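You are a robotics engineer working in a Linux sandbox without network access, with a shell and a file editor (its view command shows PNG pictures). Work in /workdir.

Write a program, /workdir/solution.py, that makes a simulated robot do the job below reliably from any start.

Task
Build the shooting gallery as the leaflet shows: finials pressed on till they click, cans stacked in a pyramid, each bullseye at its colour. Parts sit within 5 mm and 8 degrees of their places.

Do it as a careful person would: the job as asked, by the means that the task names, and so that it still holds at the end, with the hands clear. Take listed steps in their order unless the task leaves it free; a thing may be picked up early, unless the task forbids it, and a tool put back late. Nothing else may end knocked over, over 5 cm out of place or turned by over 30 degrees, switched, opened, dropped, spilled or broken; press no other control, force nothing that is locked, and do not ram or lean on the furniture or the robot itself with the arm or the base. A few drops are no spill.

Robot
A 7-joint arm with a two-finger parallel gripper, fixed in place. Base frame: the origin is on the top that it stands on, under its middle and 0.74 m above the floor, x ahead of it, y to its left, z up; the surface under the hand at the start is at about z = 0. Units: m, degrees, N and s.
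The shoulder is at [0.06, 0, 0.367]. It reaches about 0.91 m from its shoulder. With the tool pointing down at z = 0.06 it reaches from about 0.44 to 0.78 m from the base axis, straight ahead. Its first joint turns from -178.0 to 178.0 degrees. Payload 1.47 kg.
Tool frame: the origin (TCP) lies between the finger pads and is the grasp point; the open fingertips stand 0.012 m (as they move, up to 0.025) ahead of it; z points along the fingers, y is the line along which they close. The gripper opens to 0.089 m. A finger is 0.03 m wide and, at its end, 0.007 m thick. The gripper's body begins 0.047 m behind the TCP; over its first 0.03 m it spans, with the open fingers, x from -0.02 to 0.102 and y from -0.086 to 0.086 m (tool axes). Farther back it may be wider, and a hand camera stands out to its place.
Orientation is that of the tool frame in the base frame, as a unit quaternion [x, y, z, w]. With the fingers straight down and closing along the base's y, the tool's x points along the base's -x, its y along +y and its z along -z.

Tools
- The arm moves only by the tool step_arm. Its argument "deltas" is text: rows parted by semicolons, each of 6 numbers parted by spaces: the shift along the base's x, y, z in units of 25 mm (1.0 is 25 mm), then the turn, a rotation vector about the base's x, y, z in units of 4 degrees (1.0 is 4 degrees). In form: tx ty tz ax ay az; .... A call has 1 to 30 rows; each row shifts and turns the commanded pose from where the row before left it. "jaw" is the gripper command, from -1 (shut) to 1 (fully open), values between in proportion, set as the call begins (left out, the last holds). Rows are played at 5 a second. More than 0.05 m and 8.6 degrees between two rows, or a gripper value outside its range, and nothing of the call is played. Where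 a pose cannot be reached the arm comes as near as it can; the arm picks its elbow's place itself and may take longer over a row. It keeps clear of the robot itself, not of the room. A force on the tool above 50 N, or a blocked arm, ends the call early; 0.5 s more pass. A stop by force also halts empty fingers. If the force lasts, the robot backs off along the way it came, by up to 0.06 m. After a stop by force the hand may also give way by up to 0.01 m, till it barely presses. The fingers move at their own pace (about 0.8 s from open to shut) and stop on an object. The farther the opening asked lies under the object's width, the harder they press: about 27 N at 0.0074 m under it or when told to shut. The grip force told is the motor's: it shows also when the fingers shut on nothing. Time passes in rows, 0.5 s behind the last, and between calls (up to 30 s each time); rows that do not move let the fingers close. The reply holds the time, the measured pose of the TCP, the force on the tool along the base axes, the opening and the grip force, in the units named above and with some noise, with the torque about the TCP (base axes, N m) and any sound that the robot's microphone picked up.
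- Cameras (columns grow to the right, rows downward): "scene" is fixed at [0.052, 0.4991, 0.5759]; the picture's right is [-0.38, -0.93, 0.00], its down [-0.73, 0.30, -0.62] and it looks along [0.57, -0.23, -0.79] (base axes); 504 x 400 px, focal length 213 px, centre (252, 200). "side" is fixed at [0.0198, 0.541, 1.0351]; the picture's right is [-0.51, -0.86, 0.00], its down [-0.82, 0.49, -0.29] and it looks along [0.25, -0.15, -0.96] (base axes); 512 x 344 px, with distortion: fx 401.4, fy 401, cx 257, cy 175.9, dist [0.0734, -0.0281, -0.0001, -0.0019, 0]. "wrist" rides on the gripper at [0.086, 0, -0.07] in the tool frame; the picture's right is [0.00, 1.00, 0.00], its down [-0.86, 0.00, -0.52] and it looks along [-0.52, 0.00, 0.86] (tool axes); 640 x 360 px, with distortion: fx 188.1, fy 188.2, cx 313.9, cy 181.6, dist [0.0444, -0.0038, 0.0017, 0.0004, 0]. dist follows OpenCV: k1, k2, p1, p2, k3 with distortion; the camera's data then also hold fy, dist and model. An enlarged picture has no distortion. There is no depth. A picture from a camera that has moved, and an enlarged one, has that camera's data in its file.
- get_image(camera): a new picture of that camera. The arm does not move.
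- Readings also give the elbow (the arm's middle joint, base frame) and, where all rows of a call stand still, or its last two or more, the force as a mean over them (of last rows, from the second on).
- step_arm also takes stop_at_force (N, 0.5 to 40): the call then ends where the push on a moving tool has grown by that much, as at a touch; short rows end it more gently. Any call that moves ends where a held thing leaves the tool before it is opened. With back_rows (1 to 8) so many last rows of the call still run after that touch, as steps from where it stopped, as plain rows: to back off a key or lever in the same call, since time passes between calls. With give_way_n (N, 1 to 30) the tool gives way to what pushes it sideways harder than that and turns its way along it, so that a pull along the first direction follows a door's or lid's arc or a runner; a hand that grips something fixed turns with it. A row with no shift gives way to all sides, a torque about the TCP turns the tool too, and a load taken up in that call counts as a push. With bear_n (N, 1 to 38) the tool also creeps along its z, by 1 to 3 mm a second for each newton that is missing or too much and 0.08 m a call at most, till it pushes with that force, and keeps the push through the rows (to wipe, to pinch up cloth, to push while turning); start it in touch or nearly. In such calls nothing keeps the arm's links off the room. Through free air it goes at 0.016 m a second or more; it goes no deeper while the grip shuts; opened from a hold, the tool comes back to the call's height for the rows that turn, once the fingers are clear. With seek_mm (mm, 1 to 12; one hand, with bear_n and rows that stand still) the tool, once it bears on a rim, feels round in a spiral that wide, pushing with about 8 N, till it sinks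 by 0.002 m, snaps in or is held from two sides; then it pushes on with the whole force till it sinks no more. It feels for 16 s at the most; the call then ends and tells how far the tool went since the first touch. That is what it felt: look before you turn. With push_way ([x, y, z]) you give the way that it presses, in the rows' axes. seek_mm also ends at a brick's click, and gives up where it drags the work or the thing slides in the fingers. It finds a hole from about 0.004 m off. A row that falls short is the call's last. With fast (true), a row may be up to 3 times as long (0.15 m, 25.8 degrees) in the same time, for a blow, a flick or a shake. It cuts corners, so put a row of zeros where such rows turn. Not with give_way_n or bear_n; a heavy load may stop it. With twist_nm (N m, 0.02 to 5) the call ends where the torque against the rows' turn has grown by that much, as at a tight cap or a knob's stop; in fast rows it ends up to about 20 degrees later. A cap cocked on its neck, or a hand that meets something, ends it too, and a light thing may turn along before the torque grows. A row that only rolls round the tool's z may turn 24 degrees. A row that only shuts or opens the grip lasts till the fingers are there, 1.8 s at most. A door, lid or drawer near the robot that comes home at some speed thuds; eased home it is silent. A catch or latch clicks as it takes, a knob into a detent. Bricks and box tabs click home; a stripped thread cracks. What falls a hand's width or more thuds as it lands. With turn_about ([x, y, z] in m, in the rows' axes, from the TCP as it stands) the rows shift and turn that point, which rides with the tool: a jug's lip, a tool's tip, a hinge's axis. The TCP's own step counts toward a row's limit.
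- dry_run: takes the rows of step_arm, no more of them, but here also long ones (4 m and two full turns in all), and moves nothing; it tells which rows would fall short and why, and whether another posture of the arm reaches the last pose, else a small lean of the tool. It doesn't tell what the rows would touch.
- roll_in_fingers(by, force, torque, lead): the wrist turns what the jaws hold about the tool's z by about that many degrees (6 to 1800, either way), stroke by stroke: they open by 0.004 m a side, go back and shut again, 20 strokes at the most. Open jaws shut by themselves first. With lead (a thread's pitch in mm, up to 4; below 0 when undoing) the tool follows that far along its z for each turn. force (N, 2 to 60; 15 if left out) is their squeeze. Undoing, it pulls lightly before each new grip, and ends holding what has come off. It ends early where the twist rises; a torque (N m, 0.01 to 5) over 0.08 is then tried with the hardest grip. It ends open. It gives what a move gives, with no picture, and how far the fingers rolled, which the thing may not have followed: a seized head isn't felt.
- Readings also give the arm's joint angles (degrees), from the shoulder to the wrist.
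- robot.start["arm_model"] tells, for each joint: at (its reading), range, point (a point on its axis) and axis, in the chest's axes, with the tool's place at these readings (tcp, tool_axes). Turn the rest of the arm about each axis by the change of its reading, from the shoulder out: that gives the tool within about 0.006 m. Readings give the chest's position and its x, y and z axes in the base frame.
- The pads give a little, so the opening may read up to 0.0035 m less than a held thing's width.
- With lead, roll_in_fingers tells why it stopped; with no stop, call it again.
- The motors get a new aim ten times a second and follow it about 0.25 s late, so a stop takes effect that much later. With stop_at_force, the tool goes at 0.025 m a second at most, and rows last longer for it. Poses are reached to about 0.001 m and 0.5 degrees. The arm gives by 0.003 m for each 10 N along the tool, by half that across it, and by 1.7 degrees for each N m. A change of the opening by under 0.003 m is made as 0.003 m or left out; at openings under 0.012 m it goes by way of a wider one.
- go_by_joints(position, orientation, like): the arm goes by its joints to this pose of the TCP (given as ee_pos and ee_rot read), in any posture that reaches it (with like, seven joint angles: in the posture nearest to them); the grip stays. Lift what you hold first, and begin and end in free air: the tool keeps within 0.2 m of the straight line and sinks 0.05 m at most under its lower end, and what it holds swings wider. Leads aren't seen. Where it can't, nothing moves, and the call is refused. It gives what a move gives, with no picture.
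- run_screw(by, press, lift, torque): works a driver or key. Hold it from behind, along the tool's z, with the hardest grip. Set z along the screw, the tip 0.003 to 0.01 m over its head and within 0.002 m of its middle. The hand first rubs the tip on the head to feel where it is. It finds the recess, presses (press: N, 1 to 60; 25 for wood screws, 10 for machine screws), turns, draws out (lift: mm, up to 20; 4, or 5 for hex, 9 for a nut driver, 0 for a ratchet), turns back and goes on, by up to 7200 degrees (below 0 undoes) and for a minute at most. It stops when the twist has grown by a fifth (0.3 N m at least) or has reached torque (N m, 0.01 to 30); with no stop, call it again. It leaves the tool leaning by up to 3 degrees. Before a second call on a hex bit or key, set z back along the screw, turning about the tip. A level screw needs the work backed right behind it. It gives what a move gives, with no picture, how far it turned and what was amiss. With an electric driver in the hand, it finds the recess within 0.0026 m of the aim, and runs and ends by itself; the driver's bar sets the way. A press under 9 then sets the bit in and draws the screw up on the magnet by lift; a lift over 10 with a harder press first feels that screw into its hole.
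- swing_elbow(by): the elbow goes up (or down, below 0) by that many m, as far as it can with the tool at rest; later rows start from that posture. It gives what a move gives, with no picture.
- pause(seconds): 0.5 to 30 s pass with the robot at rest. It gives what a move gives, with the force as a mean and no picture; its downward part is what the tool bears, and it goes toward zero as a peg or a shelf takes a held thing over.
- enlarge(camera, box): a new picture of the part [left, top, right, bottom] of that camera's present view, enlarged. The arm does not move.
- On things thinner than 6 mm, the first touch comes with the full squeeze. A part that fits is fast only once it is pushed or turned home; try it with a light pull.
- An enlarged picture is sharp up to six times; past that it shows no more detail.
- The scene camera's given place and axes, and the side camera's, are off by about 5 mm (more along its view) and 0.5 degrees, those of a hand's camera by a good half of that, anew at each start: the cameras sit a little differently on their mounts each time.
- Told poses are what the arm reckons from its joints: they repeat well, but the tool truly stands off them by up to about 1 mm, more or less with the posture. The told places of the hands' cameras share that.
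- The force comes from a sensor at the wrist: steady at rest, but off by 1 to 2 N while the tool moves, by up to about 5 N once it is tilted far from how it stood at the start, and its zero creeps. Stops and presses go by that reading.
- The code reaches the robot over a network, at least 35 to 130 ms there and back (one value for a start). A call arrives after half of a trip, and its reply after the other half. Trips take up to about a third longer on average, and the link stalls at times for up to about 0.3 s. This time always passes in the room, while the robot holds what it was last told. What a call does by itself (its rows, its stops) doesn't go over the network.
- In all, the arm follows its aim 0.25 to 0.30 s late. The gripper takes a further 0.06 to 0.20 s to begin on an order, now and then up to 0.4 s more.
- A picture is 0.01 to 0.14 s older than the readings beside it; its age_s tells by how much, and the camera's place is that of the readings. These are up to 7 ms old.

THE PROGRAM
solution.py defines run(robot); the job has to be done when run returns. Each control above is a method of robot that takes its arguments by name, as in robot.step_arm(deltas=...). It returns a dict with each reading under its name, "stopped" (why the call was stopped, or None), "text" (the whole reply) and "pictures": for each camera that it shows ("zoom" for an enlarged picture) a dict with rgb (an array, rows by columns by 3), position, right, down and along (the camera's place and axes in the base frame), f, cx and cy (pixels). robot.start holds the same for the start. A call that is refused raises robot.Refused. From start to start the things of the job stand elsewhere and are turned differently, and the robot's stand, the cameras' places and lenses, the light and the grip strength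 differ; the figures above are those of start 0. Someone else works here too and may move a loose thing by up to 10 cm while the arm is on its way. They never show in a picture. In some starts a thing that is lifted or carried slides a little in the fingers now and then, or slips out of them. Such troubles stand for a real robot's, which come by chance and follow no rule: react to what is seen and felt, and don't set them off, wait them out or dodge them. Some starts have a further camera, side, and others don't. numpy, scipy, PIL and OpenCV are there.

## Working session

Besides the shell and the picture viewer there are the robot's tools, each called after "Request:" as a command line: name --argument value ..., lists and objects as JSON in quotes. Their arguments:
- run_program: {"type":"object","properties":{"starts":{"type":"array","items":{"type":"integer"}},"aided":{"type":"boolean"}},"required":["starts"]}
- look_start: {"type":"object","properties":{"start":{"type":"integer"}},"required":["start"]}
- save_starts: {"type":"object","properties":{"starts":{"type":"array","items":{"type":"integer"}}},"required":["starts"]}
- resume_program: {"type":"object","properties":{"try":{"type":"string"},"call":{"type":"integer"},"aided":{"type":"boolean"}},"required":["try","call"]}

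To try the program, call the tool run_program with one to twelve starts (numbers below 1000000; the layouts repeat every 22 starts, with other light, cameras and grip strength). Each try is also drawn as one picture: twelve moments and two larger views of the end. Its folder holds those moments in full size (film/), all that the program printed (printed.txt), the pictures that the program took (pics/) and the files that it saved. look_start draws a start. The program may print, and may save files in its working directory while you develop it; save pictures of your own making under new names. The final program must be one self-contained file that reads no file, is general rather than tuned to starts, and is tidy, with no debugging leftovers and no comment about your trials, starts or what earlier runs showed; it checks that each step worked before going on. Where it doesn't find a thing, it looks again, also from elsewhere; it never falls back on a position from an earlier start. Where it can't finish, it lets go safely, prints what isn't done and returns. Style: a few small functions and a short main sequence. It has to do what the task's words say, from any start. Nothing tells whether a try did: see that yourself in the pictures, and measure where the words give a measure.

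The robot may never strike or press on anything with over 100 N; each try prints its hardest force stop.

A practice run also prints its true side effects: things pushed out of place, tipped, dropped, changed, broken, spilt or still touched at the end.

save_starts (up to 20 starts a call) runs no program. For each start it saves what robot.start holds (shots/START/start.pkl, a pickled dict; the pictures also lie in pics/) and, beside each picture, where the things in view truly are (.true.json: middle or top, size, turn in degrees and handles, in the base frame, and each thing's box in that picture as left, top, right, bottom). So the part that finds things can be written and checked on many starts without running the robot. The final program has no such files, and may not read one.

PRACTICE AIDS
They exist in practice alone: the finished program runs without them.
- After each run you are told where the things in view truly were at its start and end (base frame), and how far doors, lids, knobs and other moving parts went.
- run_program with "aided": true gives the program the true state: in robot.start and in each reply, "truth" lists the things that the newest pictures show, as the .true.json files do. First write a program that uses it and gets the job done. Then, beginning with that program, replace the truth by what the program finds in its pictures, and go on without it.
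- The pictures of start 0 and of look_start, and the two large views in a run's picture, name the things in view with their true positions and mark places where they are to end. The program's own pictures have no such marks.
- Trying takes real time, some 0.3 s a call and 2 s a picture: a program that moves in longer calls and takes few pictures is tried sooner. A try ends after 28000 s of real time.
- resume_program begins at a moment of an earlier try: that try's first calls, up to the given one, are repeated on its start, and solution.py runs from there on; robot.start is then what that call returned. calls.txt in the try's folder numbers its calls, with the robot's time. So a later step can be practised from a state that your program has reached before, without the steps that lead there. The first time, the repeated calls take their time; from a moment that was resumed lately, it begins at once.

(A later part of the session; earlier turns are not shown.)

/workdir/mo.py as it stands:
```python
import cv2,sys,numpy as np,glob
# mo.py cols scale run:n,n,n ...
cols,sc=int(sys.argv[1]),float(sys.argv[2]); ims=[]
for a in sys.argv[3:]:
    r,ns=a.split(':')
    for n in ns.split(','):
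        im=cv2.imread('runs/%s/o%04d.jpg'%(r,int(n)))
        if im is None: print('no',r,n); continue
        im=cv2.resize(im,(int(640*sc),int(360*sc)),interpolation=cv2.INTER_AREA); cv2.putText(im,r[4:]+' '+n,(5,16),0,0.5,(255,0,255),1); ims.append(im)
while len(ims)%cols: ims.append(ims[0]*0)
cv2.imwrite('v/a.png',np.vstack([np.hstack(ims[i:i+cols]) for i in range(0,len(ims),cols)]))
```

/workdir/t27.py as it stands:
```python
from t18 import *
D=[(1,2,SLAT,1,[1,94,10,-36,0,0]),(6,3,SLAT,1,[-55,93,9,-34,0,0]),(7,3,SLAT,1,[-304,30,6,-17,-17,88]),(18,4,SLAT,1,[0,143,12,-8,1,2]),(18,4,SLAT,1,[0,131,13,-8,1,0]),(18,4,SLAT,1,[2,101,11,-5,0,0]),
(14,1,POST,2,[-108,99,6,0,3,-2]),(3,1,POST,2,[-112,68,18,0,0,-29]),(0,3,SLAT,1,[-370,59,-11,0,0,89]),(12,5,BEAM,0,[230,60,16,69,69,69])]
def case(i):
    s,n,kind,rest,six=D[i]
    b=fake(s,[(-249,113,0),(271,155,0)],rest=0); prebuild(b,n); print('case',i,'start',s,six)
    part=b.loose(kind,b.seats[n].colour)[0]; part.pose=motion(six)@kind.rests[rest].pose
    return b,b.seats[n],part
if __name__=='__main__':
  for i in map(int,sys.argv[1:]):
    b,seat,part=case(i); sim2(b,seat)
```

```bash
cd /workdir && cat src/h_bench.py src/i_plan.py
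```

```text
# ---------------------------------------------------------------- what is where

HEADINGS = (90, -90, 45, 135, 0, 180, -45, -135)
ON_MAT = [(-270, -30), (-270, 150), (-90, 150), (-90, -30), (90, -30), (90, 150), (270, 150), (270, -30)]
OFF_MAT = [(330, 290), (-330, 290), (-450, 200), (-450, -30), (-420, -250), (-170, -250), (50, -250), (350, -250)]


class Bench:
    """The arm, the room and the parts, as far as they are known."""

    def __init__(self, arm, board_view):
        self.arm, self.gains, self.parts, self.holders = arm, white_balance(board_view), [], []
        self.failed_picks, self.leaflet = [], LEAFLET
        self.fixed = ROOM + [solid.put(inv(arm.kit)) for solid in STAND]
        self.seats = building_order(1 if arm.shoulder[0] > 0 else -1, dot_colours(board_view, self.gains))

    def solids(self, without=None, but=GROUND):
        """All that is in the way, without one part and some of the room."""
        parts = [solid for part in self.parts if part is not without for solid in part.solids]
        return [solid for solid in self.fixed + self.leaflet + self.holders + parts if solid not in but]

    def next_seat(self):
        return next((seat for seat in self.seats if not seat.part), None)

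    def loose(self, kind, colour):
        seated = [seat.part for seat in self.seats]
        return [part for part in self.parts if (part.kind, part.colour) == (kind, colour) and part not in seated]

    def untried(self, picks):
        return [pick for pick in picks if all(np.abs(difference(pick, other)).max() > 4 for other in self.failed_picks)]

    def strays(self):
        """The finials that have rolled to the edge of the arm's reach."""
        return [part for part in self.loose(FINIAL, "white") if self.arm.spare(at(*part.pose[:3, 3])) < -60]

    def route(self, end, load):
        """Legs that lead up, across and down, no higher than is needed to pass everything."""
        arm, routes = self.arm, []
        start, solids = arm.hand, self.solids(load[0] if load else None, but=())
        points, radii = hand_cloud(round(arm.opening))
        if load:
            cloud = load[0].kind.cloud(load[1])
            points, radii = np.r_[points, cloud], np.r_[radii, np.zeros(len(cloud))]

        def gap(poses, drift=0):
            return min(min(clearance(apply(pose, points), solids, radii), arm.forearm_gap(pose, solids, drift)) for pose in poses)

        for aside, rise in product(((0, 0), (0, 55), (-20, 0), (20, 0), (0, 20), (0, -20)), range(0, 260, 15)):
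            height, out = max(start[2, 3], end[2, 3]) + rise, at(*aside) @ start
            tops = [at(z=height - pose[2, 3]) @ pose for pose in (out, end)]
            if max(map(tilt, tops)) > 25 and norm(difference(start, end)) > 40:
                tops[1:1] = map(levelled, tops)
            stops = [start, out, *map(arm.within_reach, tops), end]
            legs = [arm.between(a, b, 15) for a, b in zip(stops, stops[1:])]
            legs[2:-1] = [[arm.within_reach(pose) for leg in legs[2:-1] for pose in leg]]
            across = gap(legs[2], 80)
            worst = min(across, gap(legs[0] + legs[1] + legs[3])) if across > -3 else across
            routes.append((min(across / 10, worst, 1) - (norm(aside) + rise) / 5000, worst, legs))
            if across >= 10 and worst >= 1:
                break
        _, worst, legs = max(routes, key=lambda route: route[0])
        print('travel', '%d/%d' % aside if any(aside) else 0, rise, round(_, 2), round(worst, 1), end[:3, 3])  # dev
        if worst < -3:
            raise NoRoom("there is no free way for the hand")
        return [[*leg[::-2][::-1], leg[-1]] for leg in legs]

    def go(self, end, load):
        out, up, across, down = self.route(end, load)
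        poses = out + up
        for stage in np.array_split(across, len(across) // 14 + 1):
            must(self.arm.follow([*poses, *stage]))
            self.arm.raise_elbow()
            poses = []
        must(self.arm.follow(down))

    def travel(self, end, opening=None, load=None):
        """Brings the hand to a pose, either with this opening or with a load: a part and its pose in the hand.

        A wrist that has flipped over is first turned back, high up in free air.
        """
        arm = self.arm
        if opening and opening < arm.opening - 2:
            arm.open_to(opening)
        if abs(arm.reading["joint angles"][4]) > 100:
            self.go(at(*arm.shoulder[:2], 330) @ turn(z=arm.outward(np.eye(4))) @ at(380), load)
            arm.untwist()
        self.go(end, load)
        if opening and opening > arm.opening + 2:
            arm.open_to(opening)

    def look(self, points, without=None):
        """One close picture of the points, or two if they stretch far."""
        arm = self.arm
        whole = View(arm.lens, arm.hand @ arm.mount)
        points = points[whole.sees(points)]
        if len(points) < 2:
            return []
        rows = whole.project(points)[:, 1]
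        groups = [rows <= rows.mean(), rows > rows.mean()] if np.ptp(rows) > 170 else [rows > 0]
        views = [arm.look(points[group]) for group in groups]
        for view in views:
            view.blockers += self.solids(without)
        return views

    def look_down(self, x, y, points):
        """A close and a wide picture from above a place, or none if the hand cannot get there."""
        try:
            self.travel(viewpoint(self.arm, x, y, 330, HEADINGS, -20), WIDEST)
        except NoRoom:
            return []
        return [self.arm.look(points), self.arm.look()]

    def inspect(self, survey, kind, colour, poses):
        """Looks at a doubtful place from three sides, and also tries the part propped up on something."""
        cloud, views = np.concatenate([kind.cloud(pose) for pose in poses]), []
        (x, y, _), frame = cloud.mean(0), corners(*zip(cloud.min(0) - 12, cloud.max(0) + 12))
        for right, back in ((-75, -45), (75, -45), (0, 80)):
            views += self.look_down(x + right, min(y + back, 190), frame)[:1]
        for view in views:
            view.blockers += self.solids()
        fits = survey.rank(kind, colour, poses, views)
        if fits[0][0] < 0.85:
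            fits += survey.rank(kind, colour, [at(z=4) @ pose for _, pose in fits[:8]], views, True)
        fits.sort(key=lambda result: -result[0])
        print('inspect', kind.name, colour, round(x), round(y), ' '.join('%d:%.2f' % (kind.rests.index(kind.rest(p)), q) for q, p in fits[:5])); _shot(views, kind.rest(fits[0][1]).shapes, fits[0][1])  # dev
        return fits

    def room_for(self, kind, pose):
        """Whether such a part could have this pose, given what is known to be there."""
        others = self.solids(but=GROUND + self.holders)
        return np.mean(np.min([solid.distance(kind.cloud(pose)) for solid in others], axis=0) < 1) < 0.25

    def accept(self, kind, colour, fits, least):
        """Adds the part to the known ones if its best fit is good enough."""
        merit, pose = fits[0]
        if merit < least or not self.room_for(kind, pose):
            return False
        rivals = [pose]
        for worth, other in fits:
            if worth > 0.65 * merit and all(norm(difference(other, same)) > 25 for r in rivals for same in kind.alike(r)):
                rivals.append(other)
        self.parts.append(Part(kind, colour, pose, rivals[1:5]))
        print('find', kind.name, colour, '%.2f' % merit, 'rest', kind.rests.index(kind.rest(pose)), difference(np.eye(4), kind.stance(pose)).round(), ' '.join('%d:%.2f' % (kind.rests.index(kind.rest(p)), q) for q, p in fits[1:4]), 'rivals', len(rivals) - 1)  # dev
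        return True

    def find(self, survey, kind, colour, earlier, inspections):
        """Looks for as many parts of this sort as are still needed. Returns whether all were found."""
        seats, doubtful = [seat for seat in self.seats if (seat.kind, seat.colour, seat.part) == (kind, colour, None)], []
        survey.block([TUB] + [solid for solid in self.solids(but=ROOM) if solid.bounds[1][2] > 70])
        guesses = chain(survey.guesses(kind, colour, lambda pose: self.room_for(kind, pose), len(seats) + 7),
                        ((0.3, [thing.pose]) for thing in [*earlier, self.next_seat()]
                         if (thing.kind, thing.colour) == (kind, colour) and self.room_for(kind, thing.pose)))
        for score, poses in guesses:
            fits = survey.rank(kind, colour, poses, survey.views)
            print('      ', ' '.join('%d:%.2f' % (kind.rests.index(kind.rest(p)), q) for q, p in fits[:8])) if VERBOSE else 0  # dev
            if not self.accept(kind, colour, fits, 0.58 if tilt(fits[0][1]) < 1 else 0.8):
                doubtful.append((score + fits[0][0], [pose for _, pose in fits[:3]] + poses))
            if len(self.loose(kind, colour)) == len(seats):
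                return True
        if inspections and kind in LONG and (poses := survey.slanting(kind, colour, self.solids(but=[TABLE, MAT]))):
            doubtful.append((np.inf, [pose for _, pose in survey.rank(kind, colour, poses, survey.views, True)[:4]]))
        for _, poses in sorted(doubtful, key=lambda place: -place[0])[:inspections]:
            if len(self.loose(kind, colour)) < len(seats) and self.room_for(kind, poses[0]):
                self.accept(kind, colour, self.inspect(survey, kind, colour, poses), 0.5)
        return len(self.loose(kind, colour)) == len(seats)

    def take_stock(self):
        """Forgets where the loose parts were and finds them anew, the large ones first.

        If one is missing, the rest of the table is searched, too, and doubtful places are inspected.
        """
        earlier, views, seated = self.parts, [], [seat.part for seat in self.seats if seat.part]
        sorts = sorted({(seat.kind, seat.colour) for seat in self.seats if not seat.part},
                       key=lambda sort: (-norm(sort[0].solids[0].half), sort[1]))
        farther = [place for place in OFF_MAT if norm(place - self.arm.shoulder[:2]) > 270]
        for places, inspections in ((ON_MAT, 0), (farther, 5)):
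            views += [view for x, y in places for view in self.look_down(x, y, corners(span(190, x), span(115, y), [0]))]
            _pk.dump(([(v.picture, v.camera, v.hand) for v in views], self.arm.kit, self.arm.mount), open('survey.pkl', 'wb')); _pk.dump(([(v.picture, v.camera, v.hand) for v in views], self.arm.kit, self.arm.mount, [(self.seats.index(s), s.part.pose) for s in self.seats if s.part]), open('s%04d.pkl' % len(_log), 'wb')) if inspections else 0  # dev
            shift, _ = fit(views[1::2], [LEAFLET_OUTLINE], np.eye(4), [25, 6, 0, 0, 0, 1.5], at(0, 198))
            print('leaflet', difference(at(0, 198), shift @ at(0, 198)), _)  # dev
            survey, self.parts, self.leaflet = Survey(views, self.gains), list(seated), [solid.put(shift) for solid in LEAFLET]
            if all([self.find(survey, kind, colour, earlier, inspections) for kind, colour in sorts]):
                break
        self.holders = self.holders or [solid.put(part.pose) for part in self.parts for solid in part.kind.holder]


# ---------------------------------------------------------------- choosing a grip

HOVER, SLACK, LONGEST_DROP = 35, 12, 10


@dataclass(eq=False)
class Plan:
    """The hand's pose at the pick, its pose on the part from then on, where the part is to go, and how far it drops."""
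    cost: float
    part: Part
    pick: np.ndarray
    grip: np.ndarray
    seat: Seat
    drop: float

    @property
    def width(self):
        return self.part.kind.width(self.grip)


def release_opening(width):
    return max(width + 4, 13)


def way_out(hand):
    """The direction in which the hand leaves a part: upward, or along the fingers if these lie level."""
    return hand[:3, 2] if tilt(hand) > 70 else np.array([0, 0, 1])


def reach_cost(arm, hand):
    """How awkward a pose of the hand is for the arm."""
    spare, swing = min(arm.spare(at(z=rise) @ hand) for rise in (0, 60)), abs(arm.swing(hand))
    if spare < 0 or swing > 158:
        return np.inf
    straight = np.clip((20 - arm.bend(hand)) / 7, 0, 4) if tilt(hand) > 20 else 0
    return 2 * np.exp(-spare / 12) + (swing / 135) ** 6 + swing / 900 + (tilt(hand) / 65) ** 4 + straight


def room_cost(arm, hand, width, opening, solids, limit):
    """How tight it is for the hand to come down to a pose, and whether its camera's sight is blocked."""
    clouds = hand_cloud(round(width)), hand_cloud(round(opening))
    if min(clearance(apply(hand, points), GROUND, radii) for points, radii in clouds) < 0.8:
        return np.inf
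    way = way_out(hand)
    line = np.linspace(apply(hand, MOUNT[:3, 3]) + HOVER * way, hand[:3, 3] + 20 * way, 25)
    (points, radii), gap, blind = clouds[1], arm.forearm_gap(hand, solids), 2.5 * (clearance(line, solids) < 6)
    for rise in (0, 12, 25, 45, 70, 110):
        if gap >= 1 and blind + 6 * np.exp(-gap / 2) < limit:
            gap = min(gap, clearance(apply(hand, points) + rise * way, solids, radii))
    return blind + 6 * np.exp(-gap / 2) if gap >= 1 else np.inf


def best_hand(bench, part, hands, width, opening, limit):
    """The cost and the number of the best of these hand poses, if it costs less than the limit."""
    solids, best = bench.solids(part), (limit, None)
    for cost, number in sorted((reach_cost(bench.arm, hand), n) for n, hand in enumerate(hands)):
        if cost < best[0]:
            cost += room_cost(bench.arm, hands[number], width, opening, solids, best[0] - cost)
            best = (cost, number) if cost < best[0] else best
    return best


def grip_options(kind, pose):
    """Yields the costs of the grips on a part, each as it is made and as it is once the part lies square in the jaws.

    Askew jaws stay higher, to keep off the ground, but on a wide, flat part they go deeper, to catch both its edges.
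    """
    rest = kind.rest(pose)
    options = [(cost + abs(roll) / 2.5, tips, roll) for (tips, cost), roll in product(rest.grips, rest.rolls)]
    for cost, tips, roll in sorted(options, key=lambda option: option[0]):
        width = kind.width(inv(rest.pose) @ tips)
        hand = tips @ at(z=-finger_rise(width))
        lever = -width / 2 if width > 30 else (width + SLACK) / 2
        askew = moved(hand, [0, 0, abs(np.radians(roll)) * lever, roll, 0, 0])
        yield cost, inv(rest.pose) @ askew, inv(rest.pose) @ hand


def releases(kind, grip, seats, longest_drop):
    """The seats with the hand poses at which the part can be let go there, raised if the fingers need it."""
    hands = seats[0].pose @ np.array(kind.turns) @ grip
    found, floor = [], ground(seats[0].pose[:3, 3])
    for number in np.flatnonzero((np.abs(hands[:, 2, 1]) < 0.02) & (hands[:, 2, 2] > 0.42)):
        fingers = apply(hands[number], hand_cloud(round(kind.width(grip)))[0])
        drop = max(0, floor + 1.5 - fingers[:, 2].min()) if longest_drop else 0
        found += [(seat, drop, seat.pose @ kind.turns[number] @ grip) for seat in seats if drop <= longest_drop]
    return found


def choose_grip(bench, part, pose, seats, longest_drop=0):
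    """The best plan that takes the part from this pose to one of the seats, or None."""
    kind, plan, limit, starts = part.kind, None, 14, part.kind.alike(pose)
    for cost, askew, grip in grip_options(kind, pose):
        picks = [start @ askew for start in starts] if seats and cost < limit else []
        ends = releases(kind, grip, seats, longest_drop) if any(bench.arm.spare(pick) >= 0 for pick in picks) else []
        if not ends:
            continue
        width, cost, picks = kind.width(grip), cost + min(drop for _, drop, _ in ends) / 5, bench.untried(picks)
        first, pick = best_hand(bench, part, picks, width, width + SLACK, limit - cost)
        if pick is None:
            continue
        hands = [at(z=drop) @ hand for _, drop, hand in ends]
        second, end = best_hand(bench, part, hands, width, release_opening(width), limit - cost - first)
        if end is not None:
            (seat, drop, hand), limit = ends[end], cost + first + second
            plan = Plan(limit, part, picks[pick], inv(seat.pose) @ hand, seat, drop)
    return plan


def stopovers(bench, part, rest):
    """Free places, on the mat or in front of it, at which the part could rest this way for a moment."""
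    spots = corners(range(-300, 301, 20), [-175, *range(-90, 141, 20)], [0])
    spots[:, 2], solids, chosen = ground(spots), bench.solids(part, but=[TABLE, MAT]), []
    room = np.min([solid.distance(spots + [0, 0, 8]) for solid in solids], axis=0)
    costs = [norm(spot - part.pose[:3, 3]) / 500 - min(gap, 45) / 20 + abs(norm((spot - bench.arm.shoulder)[:2]) - 480) / 300
             for spot, gap in zip(spots, room)]
    for spot in spots[np.argsort(costs)]:
        if all(norm(spot - other) > 70 for other in chosen):
            chosen.append(spot)
    poses = [at(*spot) @ turn(z=yaw) @ rest.pose for spot in chosen[:6] for yaw in range(0, 360, 45)[:len(rest.yaws)]]
    return [Seat(part.kind, part.colour, pose) for pose, cloud in zip(poses, map(part.kind.cloud, poses))
            if clearance(cloud, solids) > 8 and np.ptp(ground(cloud)) == 0]


def next_move(bench, part, pose, seat):
    """A plan that takes the part to its seat, or else tips it nearer to upright at a stopover.

    A slat that lies flat is laid across the posts, where its faces can be reached.
    """
    plan, rests = choose_grip(bench, part, pose, [seat]), part.kind.rests
    if part.kind is SLAT:
        return plan or choose_grip(bench, part, pose, [Seat(SLAT, part.colour, ACROSS_POSTS)])
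    for rest in rests[:rests.index(part.kind.rest(pose))]:
        plan = plan or choose_grip(bench, part, pose, stopovers(bench, part, rest), LONGEST_DROP)
    return plan


def fetch_plan(bench, part):
    """A plan that brings a part to a stopover, as upright as can be done with ease."""
    rests = part.kind.rests[:part.kind.rests.index(part.kind.rest(part.pose)) + 1]
    plans = [plan for rest in rests if (plan := choose_grip(bench, part, part.pose, stopovers(bench, part, rest), LONGEST_DROP))]
    if not plans:
        raise NoRoom("there is no way to grip it")
    return min(plans, key=lambda plan: max(plan.cost, 9))


def make_plan(bench, seat):
    """A plan for the nearest part that suits the seat, or for the one that bars the way to a stray finial.

    If need be, the part is first moved to where it is handier.
    """
    near = [*bench.strays(), seat][0].pose[:3, 3]
    parts = sorted(bench.loose(seat.kind, seat.colour), key=lambda part: norm(part.pose[:3, 3] - near))
    if not parts:
        raise Trouble("none was found")
    for part in parts:
        plan = next_move(bench, part, part.pose, seat)
        if plan:
            return plan
    for part in parts:
        spots = stopovers(bench, part, part.kind.rest(part.pose))
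        while plan := choose_grip(bench, part, part.pose, spots):
            onward = next_move(bench, part, plan.seat.pose, seat)
            if onward and onward.cost < 7:
                return plan
            spots.remove(plan.seat)
    raise NoRoom("there is no way to grip it")


def pinch_options(cloud):
    """Yields the costs, hand poses and widths of grips across a long part, however it is rolled."""
    for yaw, shift, lean, roll in product(ANY_WAY, range(-105, 106, 15), (-25, 0, 25), range(-30, 31, 10)):
        frame = axis_frame(cloud) @ turn(z=yaw) @ at(shift) @ turn(x=roll) @ turn(y=lean)
        x, y, z = coordinates(frame, cloud)
        y, z = y[np.abs(x) < 8], z[np.abs(x) < 8]
        for bite in (10, 5, 2.5) if x.min() < -12 and x.max() > 12 else ():
            low = min(z[y < y.min() + 0.7].max(), z[y > y.max() - 0.7].max()) - bite - finger_rise(np.ptp(y))
            yield abs(shift) / 60 + abs(lean) / 40 + abs(roll) / 20 + 8 / bite, frame @ at(0, y.min() + np.ptp(y) / 2, low), np.ptp(y)


def pinch_plan(bench, part):
    """A plan that takes a long part just as it lies, and lets it topple flat at a stopover."""
    kind, cloud, limit, picks = part.kind, part.kind.cloud(part.pose), 14, []
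    for cost, hand, width in sorted(pinch_options(cloud), key=lambda option: option[0]):
        if cost < limit:
            room, number = best_hand(bench, part, bench.untried([hand]), width, width + SLACK, limit - cost)
            limit, picks = (limit, picks) if number is None else (cost + room, [hand])
    poses = [kind.stance(spot.pose) @ at(z=32) @ turn(x=roll) @ inv(axis_frame(cloud)) @ part.pose
             for spot in stopovers(bench, part, kind.rests[-1]) for roll in (-30, 30)]
    for pick in picks:
        grip = inv(part.pose) @ pick
        _, number = best_hand(bench, part, [pose @ grip for pose in poses], kind.width(grip), kind.width(grip) + SLACK, 14)
        if number is not None:
            return Plan(limit, part, pick, grip, Seat(kind, part.colour, poses[number]), 0)
    raise NoRoom("there is no way to grip it")


def shove_plan(bench, part):
    """The hand's first and last pose as it pushes a long part lengthwise, as far as there is room."""
    arm, cloud, options = bench.arm, part.kind.cloud(part.pose), []
    solids, tall = bench.solids(part), bench.solids(part, but=GROUND + STOPS + bench.holders)
    for frame in (levelled(axis_frame(cloud)) @ turn(z=yaw) for yaw in ANY_WAY):
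        way, along = frame[:3, 0], coordinates(frame, cloud)[0]
        runs = [0, *takewhile(lambda run: clearance(cloud + run * way, tall) > -2, range(20, 221, 20))]
        for yaw, lean, offset, bite in product((90, 270), range(-45, 46, 15), range(-12, 13, 4), (10, 7, 4.5)):
            tips = frame @ at(along.min() - 18, offset) @ turn(z=yaw) @ turn(y=lean)
            x, _, z = coordinates(tips, cloud[along < along.min() + 10])
            hands = [at(*run * way) @ tips @ at(z=z[np.abs(x) < PAD - 3].max(initial=-99) - bite) for run in runs]
            costs = list(takewhile(np.isfinite, (reach_cost(arm, hand) + room_cost(arm, hand, 0, 0, solids, 14) for hand in hands)))
            if len(costs) > 2:
                options.append((max(costs) - len(costs) + 20 / bite + abs(offset) / 10, hands[0], hands[len(costs) - 1]))
    if not options:
        raise NoRoom("there is no way to push it clear")
    return min(options, key=lambda option: option[0])[1:]
```

```bash
cd /workdir && cat src/c_kit.py src/g_search.py
```

```text
# ---------------------------------------------------------------- the kit

TABLE_TOP, BOARD_TOP, BLOCK_TOP, HOLE_FLOOR, POST_TOP = -11, 18, 36, 3, 128
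PAD = 15.5
DOTS = (-90, -30, 30, 90)
MAT, BOARD = box(span(351), (-124, 176), (TABLE_TOP, 0)), box(span(145), span(80), (0, BOARD_TOP))
BLOCK = box(span(54), span(18, -2), (BOARD_TOP, BLOCK_TOP))
TABLE = box(span(1500), span(1500), (-100, TABLE_TOP))
SHEET = at(0, 198, TABLE_TOP) @ turn(x=-27.3)
LEAFLET = [box(span(210), (3, 60), (0, 311)).put(SHEET), box(span(210), (232, 400), (TABLE_TOP, 50))]
LEAFLET_OUTLINE = Shape(apply(SHEET, corners(span(211), [0], [0, 311])), "any")
TUB = box((382, 620), (-31, 280), (TABLE_TOP, 68))
SURROUND, LABEL = box(span(157), span(92), (0, 12)), box(span(53), span(9, -107), span(0.1))
STOPS = [box(span(12), span(92), (0, 12)), box(span(157), span(12), (0, 12)),
         *(box(span(21, x), span(21, y), (0, 12)) for x in (-136, 136) for y in (-71, 71))]
WALLS = [box(span(1500), (400, 500), (0, 1500)), box((-700, -590), span(1500), (0, 1500))]
GROUND = [TABLE, MAT, BOARD, BLOCK]
ROOM = [*GROUND, *STOPS, TUB, *WALLS]


def dot(x):
    return Shape(ring(7.8, BOARD_TOP, x, -68), "colour")


BOARD_SHAPES = [
    *map(dot, DOTS),
    *(Shape(ring(12.5, BLOCK_TOP, x, -2), "dark") for x in (-29, 0, 29)),
    *(Shape(ring(14.5, BLOCK_TOP, x, -2), "bright") for x in (-29, 0, 29)),
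    Shape(corners(span(145), span(80), [BOARD_TOP]), "any")]


def ground(points):
    """The height of the surface under each point."""
    tops = [np.where((np.abs(points[..., :2] - solid.pose[:2, 3]) < solid.half[:2]).all(-1),
                     solid.pose[2, 3] + solid.half[2], TABLE_TOP) for solid in (MAT, BOARD, BLOCK)]
    return np.max(tops, axis=0)


@dataclass(eq=False)
class Rest:
    """A way in which a part stands or lies on a level surface.

    pose:   the part's pose over the origin
    yaws:   the headings at which it is searched for
    shapes: the outlines that it shows
    grips:  poses of the fingertips over the origin, each with a cost
    rolls:  by how much the jaws may be askew as they close on it
    """
    pose: np.ndarray
    yaws: range
    shapes: list
    grips: list
    rolls: range = range(1)


@dataclass(eq=False)
class Kind:
    """A sort of part.

    turns:  motions that leave it looking the same
    rests:  how it may stand or lie, upright first
    holder: what keeps it upright on the mat at first
    """
    name: str
    solids: list
    turns: list
    rests: list
    holder: list = ()

    def __post_init__(self):
        self.skin = np.concatenate([solid.skin(6) for solid in self.solids])

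    def cloud(self, pose):
        return apply(pose, self.skin)

    def rest(self, pose):
        return min(self.rests, key=lambda rest: tilt(pose @ inv(rest.pose)))

    def stance(self, pose):
        """The frame of the surface on which it would rest in this pose."""
        return pose @ inv(self.rest(pose).pose)

    def righted(self, pose):
        """Of the poses that look the same, the one that is nearest to a way of resting."""
        return min((pose @ turned for turned in self.turns), key=lambda same: tilt(self.stance(same)))

    def alike(self, pose):
        """The poses that look the same and have the same side up."""
        level = self.rest(pose).pose
        return [pose @ turned for turned in self.turns if tilt(level @ turned @ inv(level)) < 1]

    def width(self, grip):
        """How far apart the jaws are when they hold it."""
        return np.ptp(self.skin @ grip[:3, 1])

    def ways(self, pose):
        """All the poses in which it could rest at the same place."""
        return [at(*self.stance(pose)[:3, 3]) @ turn(z=yaw) @ rest.pose for rest in self.rests for yaw in rest.yaws]


@dataclass(eq=False)
class Part:
    """A part, and other poses that it may have instead."""
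    kind: Kind
    colour: str
    pose: np.ndarray
    rivals: list = ()

    @property
    def solids(self):
        return [solid.put(self.pose) for solid in self.kind.solids]


def grips(heights, leans, offsets=(0,), yaws=(0,)):
    """Hand poses that lean and are shifted toward the camera. The heights of the pads' lowest corner each have a cost."""
    return [(turn(z=yaw) @ at(offset, 0, height + PAD * abs(np.sin(np.radians(lean)))) @ turn(y=lean),
             heights[height] + abs(lean) / 40 + abs(offset) / 60)
            for height, lean, offset, yaw in product(heights, leans, offsets, yaws)]


def tipping_grips(height, x, z, leans=range(30, 61, 5)):
    """Hand poses that lean toward +x, so as to tip a part up. The edge of the fingertips passes through (x, z)."""
    return [(at(x + (z - height) / np.tan(np.radians(lean)), 0, height) @ turn(y=lean) @ at(-PAD) @ turn(z=yaw),
             1 + abs(lean - 45) / 40) for lean, yaw in product(leans, (0, 180))]


def pinches(x, z, depths=(3.5, 7), rolls=(0,), yaws=(0,), cost=0.0):
    """Hand poses that have the point (x, z) between the pads, so far from their tips."""
    return [(at(x, 0, z) @ turn(x=roll) @ turn(z=yaw) @ turn(y=lean) @ at(-spot, 0, -depth) @ turn(z=flip),
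             cost + abs(lean) / 40 + abs(roll) / 10 + abs(spot) / 15 + 2 - depth / 5)
            for roll, yaw, lean, spot, depth, flip
            in product(rolls, yaws, range(-60, 61, 10), (-11, -6, 0, 6, 11), depths, ANY_WAY)]


def yaw_turns(step, flips=()):
    return [flip @ turn(z=yaw) for flip in (np.eye(4), *flips) for yaw in range(0, 360, step)]


def upside_down(height):
    return at(z=height) @ turn(x=180)


def lying(radius, middle, roll=0):
    """The pose of a part that lies with its top toward +x."""
    return at(-middle, 0, radius) @ turn(y=90) @ turn(z=roll)


def near_side(points, eye):
    return (points[:, :2] * (eye[:2] - points[:, :2])).sum(1) > 0


def from_below(points, eye):
    return np.full(len(points), eye[2] < -0.25 * norm(eye))


def clear_of_disc(points, eye):
    rays = (eye - points) / norm(eye - points, axis=1)[:, None]
    return (points[:, 2] < 21) & (DISC.distance(points + rays * np.arange(2, 60, 4)[:, None, None]).min(0) > 0.3)


def face_ring(radius, y):
    return apply(at(z=43) @ turn(x=90), ring(radius, -y))


UPRIGHT, ANY_WAY = np.eye(4), (0, 180)

POST_SHAPES = [
    Shape(np.r_[corners(span(11), span(13), [0]), corners(span(12), span(14), [1, 125])], "any"),
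    Shape(corners(span(12), span(14), [125]), "any",
          lambda points, eye: (eye[2] > 130) & ((points[:, 0] < 4) | (np.abs(points[:, 1]) > 7))),
    Shape(np.r_[ring(4.2, 125, -4), ring(4.2, 145, -4), ring(2.2, 149, -4)], "any"),
    Shape(corners([12], span(3.5), [0, 118]), "dark", lambda points, eye: (eye[0] > 30) & (points[:, 2] < 115))]
POST = Kind("post", [box(span(12), span(14), (0, 125)), cylinder(4.2, (125, 149), -4)], [UPRIGHT], [
    Rest(UPRIGHT, range(0, 360, 45), POST_SHAPES, grips({90: 0}, range(-30, 31, 10), yaws=(0, 90, 180, 270))),
    *(Rest(lying(radius, 62, roll), range(0, 360, 6), POST_SHAPES,
           tipping_grips(4, 25, 12) + tipping_grips(4, 5, 12)
           + grips({4: 0.5, 11: 1.4, 17: 2.1}, (-20, 0, 20), range(-50, 51, 20), ANY_WAY), range(-12, 13, 6))
      for radius, roll in ((12, 0), (14, 90), (12, 180), (14, 270)))],
    [box(span(20), span(22), (0, 12))])

SLAT_OUTLINE = Shape(np.r_[corners(span(114.5), span(3), [2, 34]), corners(span(112.5), span(3), [0, 36])], "colour")
SLAT_TOP = Shape(corners(span(113.5), span(3), [36]), "any")
FLAT = at(0, 18, 3) @ turn(x=90)
SLAT = Kind("slat", [box(span(114.5), span(3), (0, 36))], yaw_turns(180, [upside_down(36)]), [
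    Rest(UPRIGHT, range(0, 180, 2), [SLAT_OUTLINE, SLAT_TOP],
         grips({6: 0, 16: 0.8}, range(-20, 21, 5), (20, 30))
         + grips({6: 0.7, 16: 1.5, 25: 4}, range(-20, 21, 5), (-70, -55, -35, 50, 70)), range(-9, 10)),
    Rest(FLAT, range(0, 180, 3), [SLAT_OUTLINE],
         grips({-7: 0, -3: 0.4, 1: 1.2, 3: 3}, range(-45, 46, 15), range(-90, 91, 15))
         + [(FLAT @ tips, cost) for tips, cost in grips({8: 0}, (-15, 0, 15), (0, 25), ANY_WAY)], range(-24, 25, 4))],
    [box(span(6, x), span(11), (0, 12)) for x in (-90, 90)])
ACROSS_POSTS = at(0, 54, POST_TOP) @ FLAT

BEAM = Kind("beam", [box(span(140), span(14), (0, 12))], yaw_turns(180, [upside_down(12)]), [
    Rest(UPRIGHT, range(0, 180, 3),
         [Shape(corners(span(140), span(14), [0, 12]), "colour"), *(Shape(ring(6.5, 12, x), "dark") for x in (-124, 124))],
         grips({-4: 0, 2.5: 0.1, 6: 3}, range(-25, 26, 5), (-90, -80, -70, 35, 50, 70, 80, 90)), range(-18, 19, 3))])

LONG = (POST, SLAT, BEAM)

FINIAL_OUTLINE = Shape(np.concatenate([ring(*size) for size in ((9.9, 0), (10.5, 0.6), (10.5, 13), (9, 18), (4.5, 21))]), "any")
FINIAL_HOLE, ASKEW = Shape(ring(4.1, 0.8), "dark", from_below), [side * yaw for yaw in (4, 8, 12, 16, 20, 40, 65) for side in (-1, 1)]
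FINIAL = Kind("finial", [cylinder(10.5, (0, 18)), cylinder(6, (18, 21))], yaw_turns(10), [
    Rest(UPRIGHT, range(1), [Shape(ring(9, 18), "any", near_side), FINIAL_OUTLINE],
         grips({3: 0}, range(-35, 36, 5), (-6, 0, 6)) + grips({6: 1.5}, range(-20, 21, 10), (-6, 0, 6))),
    Rest(lying(10.5, 10), range(0, 360, 45), [FINIAL_OUTLINE, FINIAL_HOLE],
         tipping_grips(1.5, -4, 10.5) + pinches(-3.5, 10.5, rolls=(0, -10, 10))
         + pinches(0.5, 10.5, (-1.5, 4), yaws=[90], cost=1) + pinches(-1, 10.5, (3.5, 6), yaws=ASKEW, cost=1.5)),
    Rest(at(z=11.4) @ turn(y=150) @ at(z=-10.5), range(0, 360, 45), [FINIAL_OUTLINE, FINIAL_HOLE],
         pinches(-2, 15, (5, 9)) + pinches(-1, 13, [7], yaws=(*ASKEW, 90), cost=1.5)),
    Rest(upside_down(21), range(1), [FINIAL_OUTLINE, FINIAL_HOLE], tipping_grips(1.5, 0, 12) + pinches(0, 14))])

CAN_BAND = [Shape(ring(12.5, z), "colour", near_side) for z in (6, 22)]
CAN = Kind("can", [cylinder(12.5, (0, 28))], yaw_turns(10, [upside_down(28)]), [
    Rest(UPRIGHT, range(1), [Shape(ring(12, 28), "any"), *CAN_BAND], grips({3.5: 0}, range(-40, 41, 5), (-6, 0, 3, 6))),
    Rest(lying(12.5, 14), range(0, 180, 30), [Shape(np.r_[ring(12.5, 0), ring(12.5, 28)], "any"), *CAN_BAND],
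         tipping_grips(2, -3, 12.5) + pinches(0, 12.5) + pinches(0, 12.5, (-4, 4), yaws=[90], cost=1))])

DISC = cylinder(20, span(3)).put(at(z=43) @ turn(x=90))
BULLSEYE_SHAPES = [
    Shape(np.r_[face_ring(20, -3), face_ring(20, 3)], "colour", lambda points, _: points[:, 2] > 26),
    Shape(np.r_[corners(span(6.2), span(2.2), [0]), corners(span(7), span(3), [0.8, 24])], "any", clear_of_disc)]
BULLSEYE = Kind("bullseye", [DISC, box(span(7), span(3), (0, 25))], yaw_turns(180), [
    Rest(UPRIGHT, range(0, 180, 15), BULLSEYE_SHAPES, grips({42: 0}, range(-30, 31, 10)), range(-9, 10, 3)),
    Rest(lying(3, 43, 90), range(0, 360, 30), BULLSEYE_SHAPES,
         tipping_grips(1, -2.5, 3.5) + grips({1: 0}, [0], yaws=ANY_WAY), range(-20, 21, 4)),
    Rest(at(z=20) @ turn(y=72) @ at(z=-43), range(0, 360, 15), BULLSEYE_SHAPES,
         tipping_grips(8, 0, 16, range(20, 56, 5)), range(-9, 10, 3))],
    [box(span(15), span(11), (0, 12))])


@dataclass(eq=False)
class Seat:
    """A place for a part.

    depth:  how far it is let down into its guides
    push:   the force that brings it home, in N
    shapes: outlines to aim by
    """
    kind: Kind
    colour: str
    pose: np.ndarray
    depth: float = 0
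    push: float = 3
    shapes: list = ()
    part: Part = None


def hole(x, y, half_x, half_y):
    """The two rims of a chamfered hole in the board."""
    return [Shape(corners(span(half_x + grow, x), span(half_y + grow, y), [BOARD_TOP - 1.2 + grow]), "any")
            for grow in (0, 1.2)]


def peg(x):
    tip = ring(2.2, POST_TOP + 24, x, 54)
    return [Shape(np.r_[ring(4.2, POST_TOP + 12, x, 54), ring(4.2, POST_TOP + 20, x, 54), tip], "any"), Shape(tip, "any")]


def building_order(side, dots):
    """The seats in the leaflet's order. The posts and each row of cans begin at this side, 1 for right and -1 for left."""
    slats, rows = zip(("green", "teal", "blue"), BOARD_TOP + 36 * np.arange(3)), [(29, 0, -29), (14.5, -14.5), (0,)]
    return [
        *(Seat(POST, "wood", at(x, 54, HOLE_FLOOR) @ turn(z=yaw), BOARD_TOP - HOLE_FLOOR, 10, hole(x, 54, 12.2, 14.2))
          for x, yaw in ((120, 180), (-120, 0))[::side]),
        *(Seat(SLAT, colour, at(0, 54, z), POST_TOP - z, 5) for colour, z in slats),
        Seat(BEAM, "red", at(0, 54, POST_TOP), 24, 6),
        *(Seat(FINIAL, "white", at(x, 54, POST_TOP + 12), 12, 5, peg(x)) for x in (-124, 124)),
        *(Seat(CAN, "orange", at(side * x, -2, BLOCK_TOP + 28 * row)) for row, xs in enumerate(rows) for x in xs),
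        *(Seat(BULLSEYE, colour, at(x, -52, HOLE_FLOOR), BOARD_TOP - HOLE_FLOOR, 6, [*hole(x, -52, 7.3, 3.3), dot(x)])
          for colour, x in zip(dots, DOTS))]


# ---------------------------------------------------------------- searching for parts

PALETTE = {"wood": (160, 0.07, 0.33), "brown": (80, 0.22, 0.48), "mat": (95, -0.17, -0.05), "black": (35, -0.05, 0),
           "white": (170, -0.05, 0.06), "orange": (80, 0.6, 0.9), "red": (85, 0.8, 0.5), "yellow": (110, 0.14, 0.8),
           "green": (65, -0.65, 0.22), "teal": (95, -0.5, -0.16), "blue": (80, -0.28, -0.6)}
CELL, STOREY = 3, 6


def white_balance(view):
    """Gains that give the board its own colour."""
    points = level_grid(span(100), (25, 70), BOARD_TOP, 5).reshape(-1, 3)
    columns, rows = np.rint(view.project(points[view.sees(points)])).astype(int).T
    return np.array([180, 170, 125]) / np.median(view.picture["rgb"][rows, columns], axis=0)


def colour_shares(view, gains):
    """For each colour of the palette, how much each pixel is like it.

    Wood and white count for less where the background has that colour anyway, but a post's coarse grain tells it apart.
    """
    values = tones(cv2.GaussianBlur(view.picture["rgb"], (0, 0), 0.8) * gains)
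    pixels = np.concatenate([0.2 * np.log(values[..., :1] + 10), hues(values)], -1)
    palette = np.array([(0.2 * np.log(light + 10), *hue) for light, *hue in PALETTE.values()], np.float32)
    gaps = (palette ** 2).sum(1)[:, None, None] - 2 * np.tensordot(palette, pixels, (1, 2))
    shares = np.exp((gaps.min(0) - gaps) / 0.012)
    shares = dict(zip(PALETTE, shares / shares.sum(0)))
    light = cv2.GaussianBlur(values[..., 0], (0, 0), 2)
    grain = np.clip(cv2.GaussianBlur(np.abs(values[..., 0] - light), (0, 0), 3) / (light + 10) / 0.035, 0.3, 1)
    shares["wood"] = (shares["wood"] + shares["brown"]) * np.where(view.mask(MAT) & ~view.mask(SURROUND), 1, grain)
    shares["white"] = shares["white"] * np.where(view.mask(LABEL), 0.35, 1)
    shares["orange"] = shares["orange"] + shares["white"]
    return shares


def dot_colours(view, gains):
    """The colours of the dots on the board, from left to right."""
    columns, rows = np.rint(view.project(corners(DOTS, [-68], [BOARD_TOP]))).astype(int).T
    shares = colour_shares(view, gains)
    return max(permutations(("yellow", "red", "blue", "green")),
               key=lambda order: sum(shares[colour][row, column] ** 0.2 for colour, row, column in zip(order, rows, columns)))


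class Survey:
    """Several views of the table, and the colours on which they agree at each place and height."""

    def __init__(self, views, gains):
        self.views = [View(view.picture, view.camera, view.hand, view.blockers) for view in views]
        self.grid = level_grid(span(570), (-370, 390), 0, CELL)
        self.grid[..., 2] = ground(self.grid)
        self.doubts = [np.dstack([(-100 * np.log(0.1 + 0.9 * share)).round().astype(np.uint8)
                                  for share in colour_shares(view, gains).values()]) for view in views]
        self.own, self.blocked, self.layers = [view.blockers for view in views], -1, {}

    def block(self, solids):
        """Takes into account that these solids hide what is behind them."""
        if len(solids) != self.blocked:
            for view, own in zip(self.views, self.own):
                view.blockers = [*own, *solids]
            self.blocked, self.layers = len(solids), {}

    def likeness(self, points):
        """For each colour: near 1 where all views show it, and about 0.1 where none does."""
        logs, weights = np.full((len(points), len(PALETTE)), 5, np.float32), np.full(len(points), 0.02, np.float32)
        for view, doubt in zip(self.views, self.doubts):
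            seen = np.flatnonzero(view.sees(points))
            x, y, z = (view.camera[:3, 3] - points[seen]).T
            weight = ((z / np.sqrt(x * x + y * y + z * z)) ** 3 * min(1, view.picture["f"] / 400)).astype(np.float32)
            columns, rows = np.rint(view.project(points[seen])).astype(int).T
            logs[seen] += weight[:, None] * doubt[rows, columns]
            weights[seen] += weight
        return dict(zip(PALETTE, np.exp(-logs.T / weights / 100).astype(np.float16)))

    def layer(self, colour, z):
        if z not in self.layers:
            self.layers[z] = self.likeness(self.grid.reshape(-1, 3) + [0, 0, z])
        return self.layers[z][colour].reshape(self.grid.shape[:2]).astype(np.float32)

    def filling(self, solid, colour):
        """For each cell, how well a colour fills the solid and ends round it, if it is put there."""
        skin = solid.skin(20)
        xs, ys = (np.arange(-reach, reach + 1) * CELL for reach in np.abs(skin[:, :2]).max(0) // CELL + 4)
        zs = range(int(skin[:, 2].min() + 1 + STOREY) // STOREY * STOREY - 1, int(skin[:, 2].max()) + 1, STOREY)
        gap = solid.distance(corners(xs, ys, zs)).reshape(len(xs), len(ys), -1).T
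        inside, around = gap < -0.5, (gap > 3) & (gap < 10)
        kernels = inside / inside.sum() - around / around.sum()
        return sum(cv2.filter2D(self.layer(colour, z), -1, kernel) for z, kernel in zip(zs, kernels))

    def guesses(self, kind, colour, allowed, count):
        """For the likeliest places, yields a score and the poses that such a part could have there."""
        scores = {rest: np.array([self.filling(kind.solids[0].put(turn(z=yaw) @ rest.pose), colour) for yaw in rest.yaws])
                  for rest in kind.rests}
        best = np.max([score.max(0) for score in scores.values()], axis=0)
        peaks = np.argwhere((best == maximum_filter(best, 7)) & (best > 0.12))
        for peak in sorted(map(tuple, peaks), key=lambda peak: -best[peak])[:80]:
            near, poses = tuple(slice(max(index - 3, 0), index + 4) for index in peak), []
            for rest, score in scores.items():
                cells = score[(slice(None), *near)].reshape(len(score), -1)
                top = cells.max(1)
                distinct = top == maximum_filter(top, 1 + 2 * (25 // rest.yaws.step), mode="wrap")
                poses += [at(*self.grid[near].reshape(-1, 3)[cells[i].argmax()]) @ turn(z=rest.yaws[i]) @ rest.pose
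                          for i in np.flatnonzero(distinct & (top > 0.7 * best[peak]))]
            print('   peak', round(float(best[peak]), 2), self.grid[peak], len(poses)) if VERBOSE else 0  # dev
            poses = list(filter(allowed, poses))
            if poses and count:
                count -= 1
                yield best[peak], poses

    def slanting(self, kind, colour, known):
        """Poses for a long part that may lie anyhow: along the line on which most of its colour lies, rolled in steps."""
        body, level = kind.solids[0], kind.rests[-1].pose
        points = np.concatenate([(self.grid + [0, 0, z])[self.layer(colour, z) > 0.6] for z in range(5, 150, 2 * STOREY)])
        points = points[np.min([solid.distance(points) for solid in known], axis=0) > 4]
        if len(points) < 300:
            return []
        line = max((points[(norm(np.cross(points - a, b - a), axis=1) < 22 * norm(b - a))
                           & (norm(points - (a + b) / 2, axis=1) < body.half.max() + 25)]
                    for a, b in np.random.default_rng(0).choice(points, (1000, 2))), key=len)
        return [kind.righted(axis_frame(line) @ turn(z=yaw) @ turn(x=roll) @ at(*-(level @ body.pose)[:3, 3]) @ level)
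                for yaw in ANY_WAY for roll in range(0, 360, 30)]

    def refine(self, kind, colour, pose, views, propped):
        """How well the edges and the colour bear a pose out, and the pose fitted to the views."""
        rest, cloud = kind.rest(pose), kind.cloud(pose)[::7]
        views = [view for view in views if view.picture["f"] > 220 and view.sees(cloud).mean() > 0.15]
        twist = rest.yaws.step / 2 if len(rest.yaws) > 1 else 0
        spread = [7, 7, 8, 14, 8, twist + 2] if propped else [7, 7, 0.7, 0, 0, twist]
        for share in (1, 0.5):
            pose, quality = fit(views, rest.shapes, pose, share * np.array(spread), pose @ inv(rest.pose))
            if quality < 0.25:
                break
        cloud = kind.cloud(pose)
        if (cloud[:, 2] - ground(cloud)).min() < -4:
            quality /= 2
        core = Solid(pose @ kind.solids[0].pose, kind.solids[0].half - 1.5, kind.solids[0].round)
        agreement = float(self.likeness(core.skin(4))[colour].mean())
        print('          q %.2f a %.2f' % (quality, agreement), difference(np.eye(4), pose).round()) if VERBOSE > 1 else 0  # dev
        return quality * min(1.0, 1.6 * agreement) - 0.08 * propped, kind.righted(pose) if propped else pose

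    def rank(self, kind, colour, poses, views, propped=False):
        return sorted((self.refine(kind, colour, pose, views, propped) for pose in poses), key=lambda result: -result[0])


VERBOSE = False  # dev
```

```bash
cd /workdir && python3 mo.py 2 0.9 025_start10:410,656 025_start16:1858,1897; cat t33.py; cat x/drop_tail.py
```

```text
from t27 import *
D+=[(16,4,SLAT,0,[0,189,-10,-31,0,1]),(1,1,POST,2,[-124,112,9,45,-3,-6]),(1,1,POST,2,[-74,107,10,40,0,-3]),(12,3,SLAT,1,[-173,110,12,1,38,-169]),(12,4,SLAT,1,[1,94,9,-33,0,0]),(16,3,SLAT,1,[-204,64,9,-34,-17,48])]
for i in map(int,sys.argv[1:]):
    b,seat,part=case(i); t=time.time()
    try: pl=make_plan(b,seat); print('   usual %.1f'%pl.cost,end=' ')
    except Trouble as e: print('   no usual',end=' ')
    t=time.time()
    try:
        pl=pinch_plan(b,part); print('| pinch c%.1f'%pl.cost,pl.pick[:3,3].round(),'tilt',round(tilt(pl.pick)),'w',round(pl.width),'to',(pl.seat.pose@pl.grip)[:3,3].round(),go(b,above(pl.pick,part),pl.width+12),end=' ')
        b.arm.hand=at(z=18)@pl.pick; print(go(b,at(z=30)@pl.seat.pose@pl.grip,pl.width,(pl.part,inv(pl.grip))),'%.0fs'%(time.time()-t))
    except Trouble as e:
        print('| no pinch %.0fs'%(time.time()-t),end=' '); t=time.time()
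        try: a,z=shove_plan(b,part); print('| shove',a[:3,3].round(),z[:3,3].round(),round(heading(a[:,0])),round(tilt(a)),go(b,above(a,part),1),'%.0fs'%(time.time()-t))
        except Trouble as e: print(e,'%.0fs'%(time.time()-t))


_place, _count = place, Counter()
def place(bench, plan, held):
    arm, seat = bench.arm, plan.seat
    rnd = np.random.default_rng(int(abs(arm.mount[0, 3]) * 1e4) + 1000 * (bench.seats.index(seat) if seat in bench.seats else 0))
    if seat in bench.seats and not _count[seat] and rnd.uniform() < (0.6 if seat.kind is not BEAM else 1):
        _count[seat] += 1
        legs = bench.route(at(z=plan.drop + seat.depth + 30) @ seat.pose @ inv(held), (plan.part, held))
        poses = legs[0] + legs[1] + legs[2]
        n = int(len(poses) * rnd.uniform(0.25, 0.95))
        arm.follow(poses[:n]); arm.open_to(plan.width + 14)
        print('Trouble: test drop', plan.part.kind.name, difference(np.eye(4), arm.hand @ held).round())
        raise Trouble('test')
    return _place(bench, plan, held)
Bench.next_seat = lambda self: next((seat for seat in self.seats[:6] if not seat.part), None)
```

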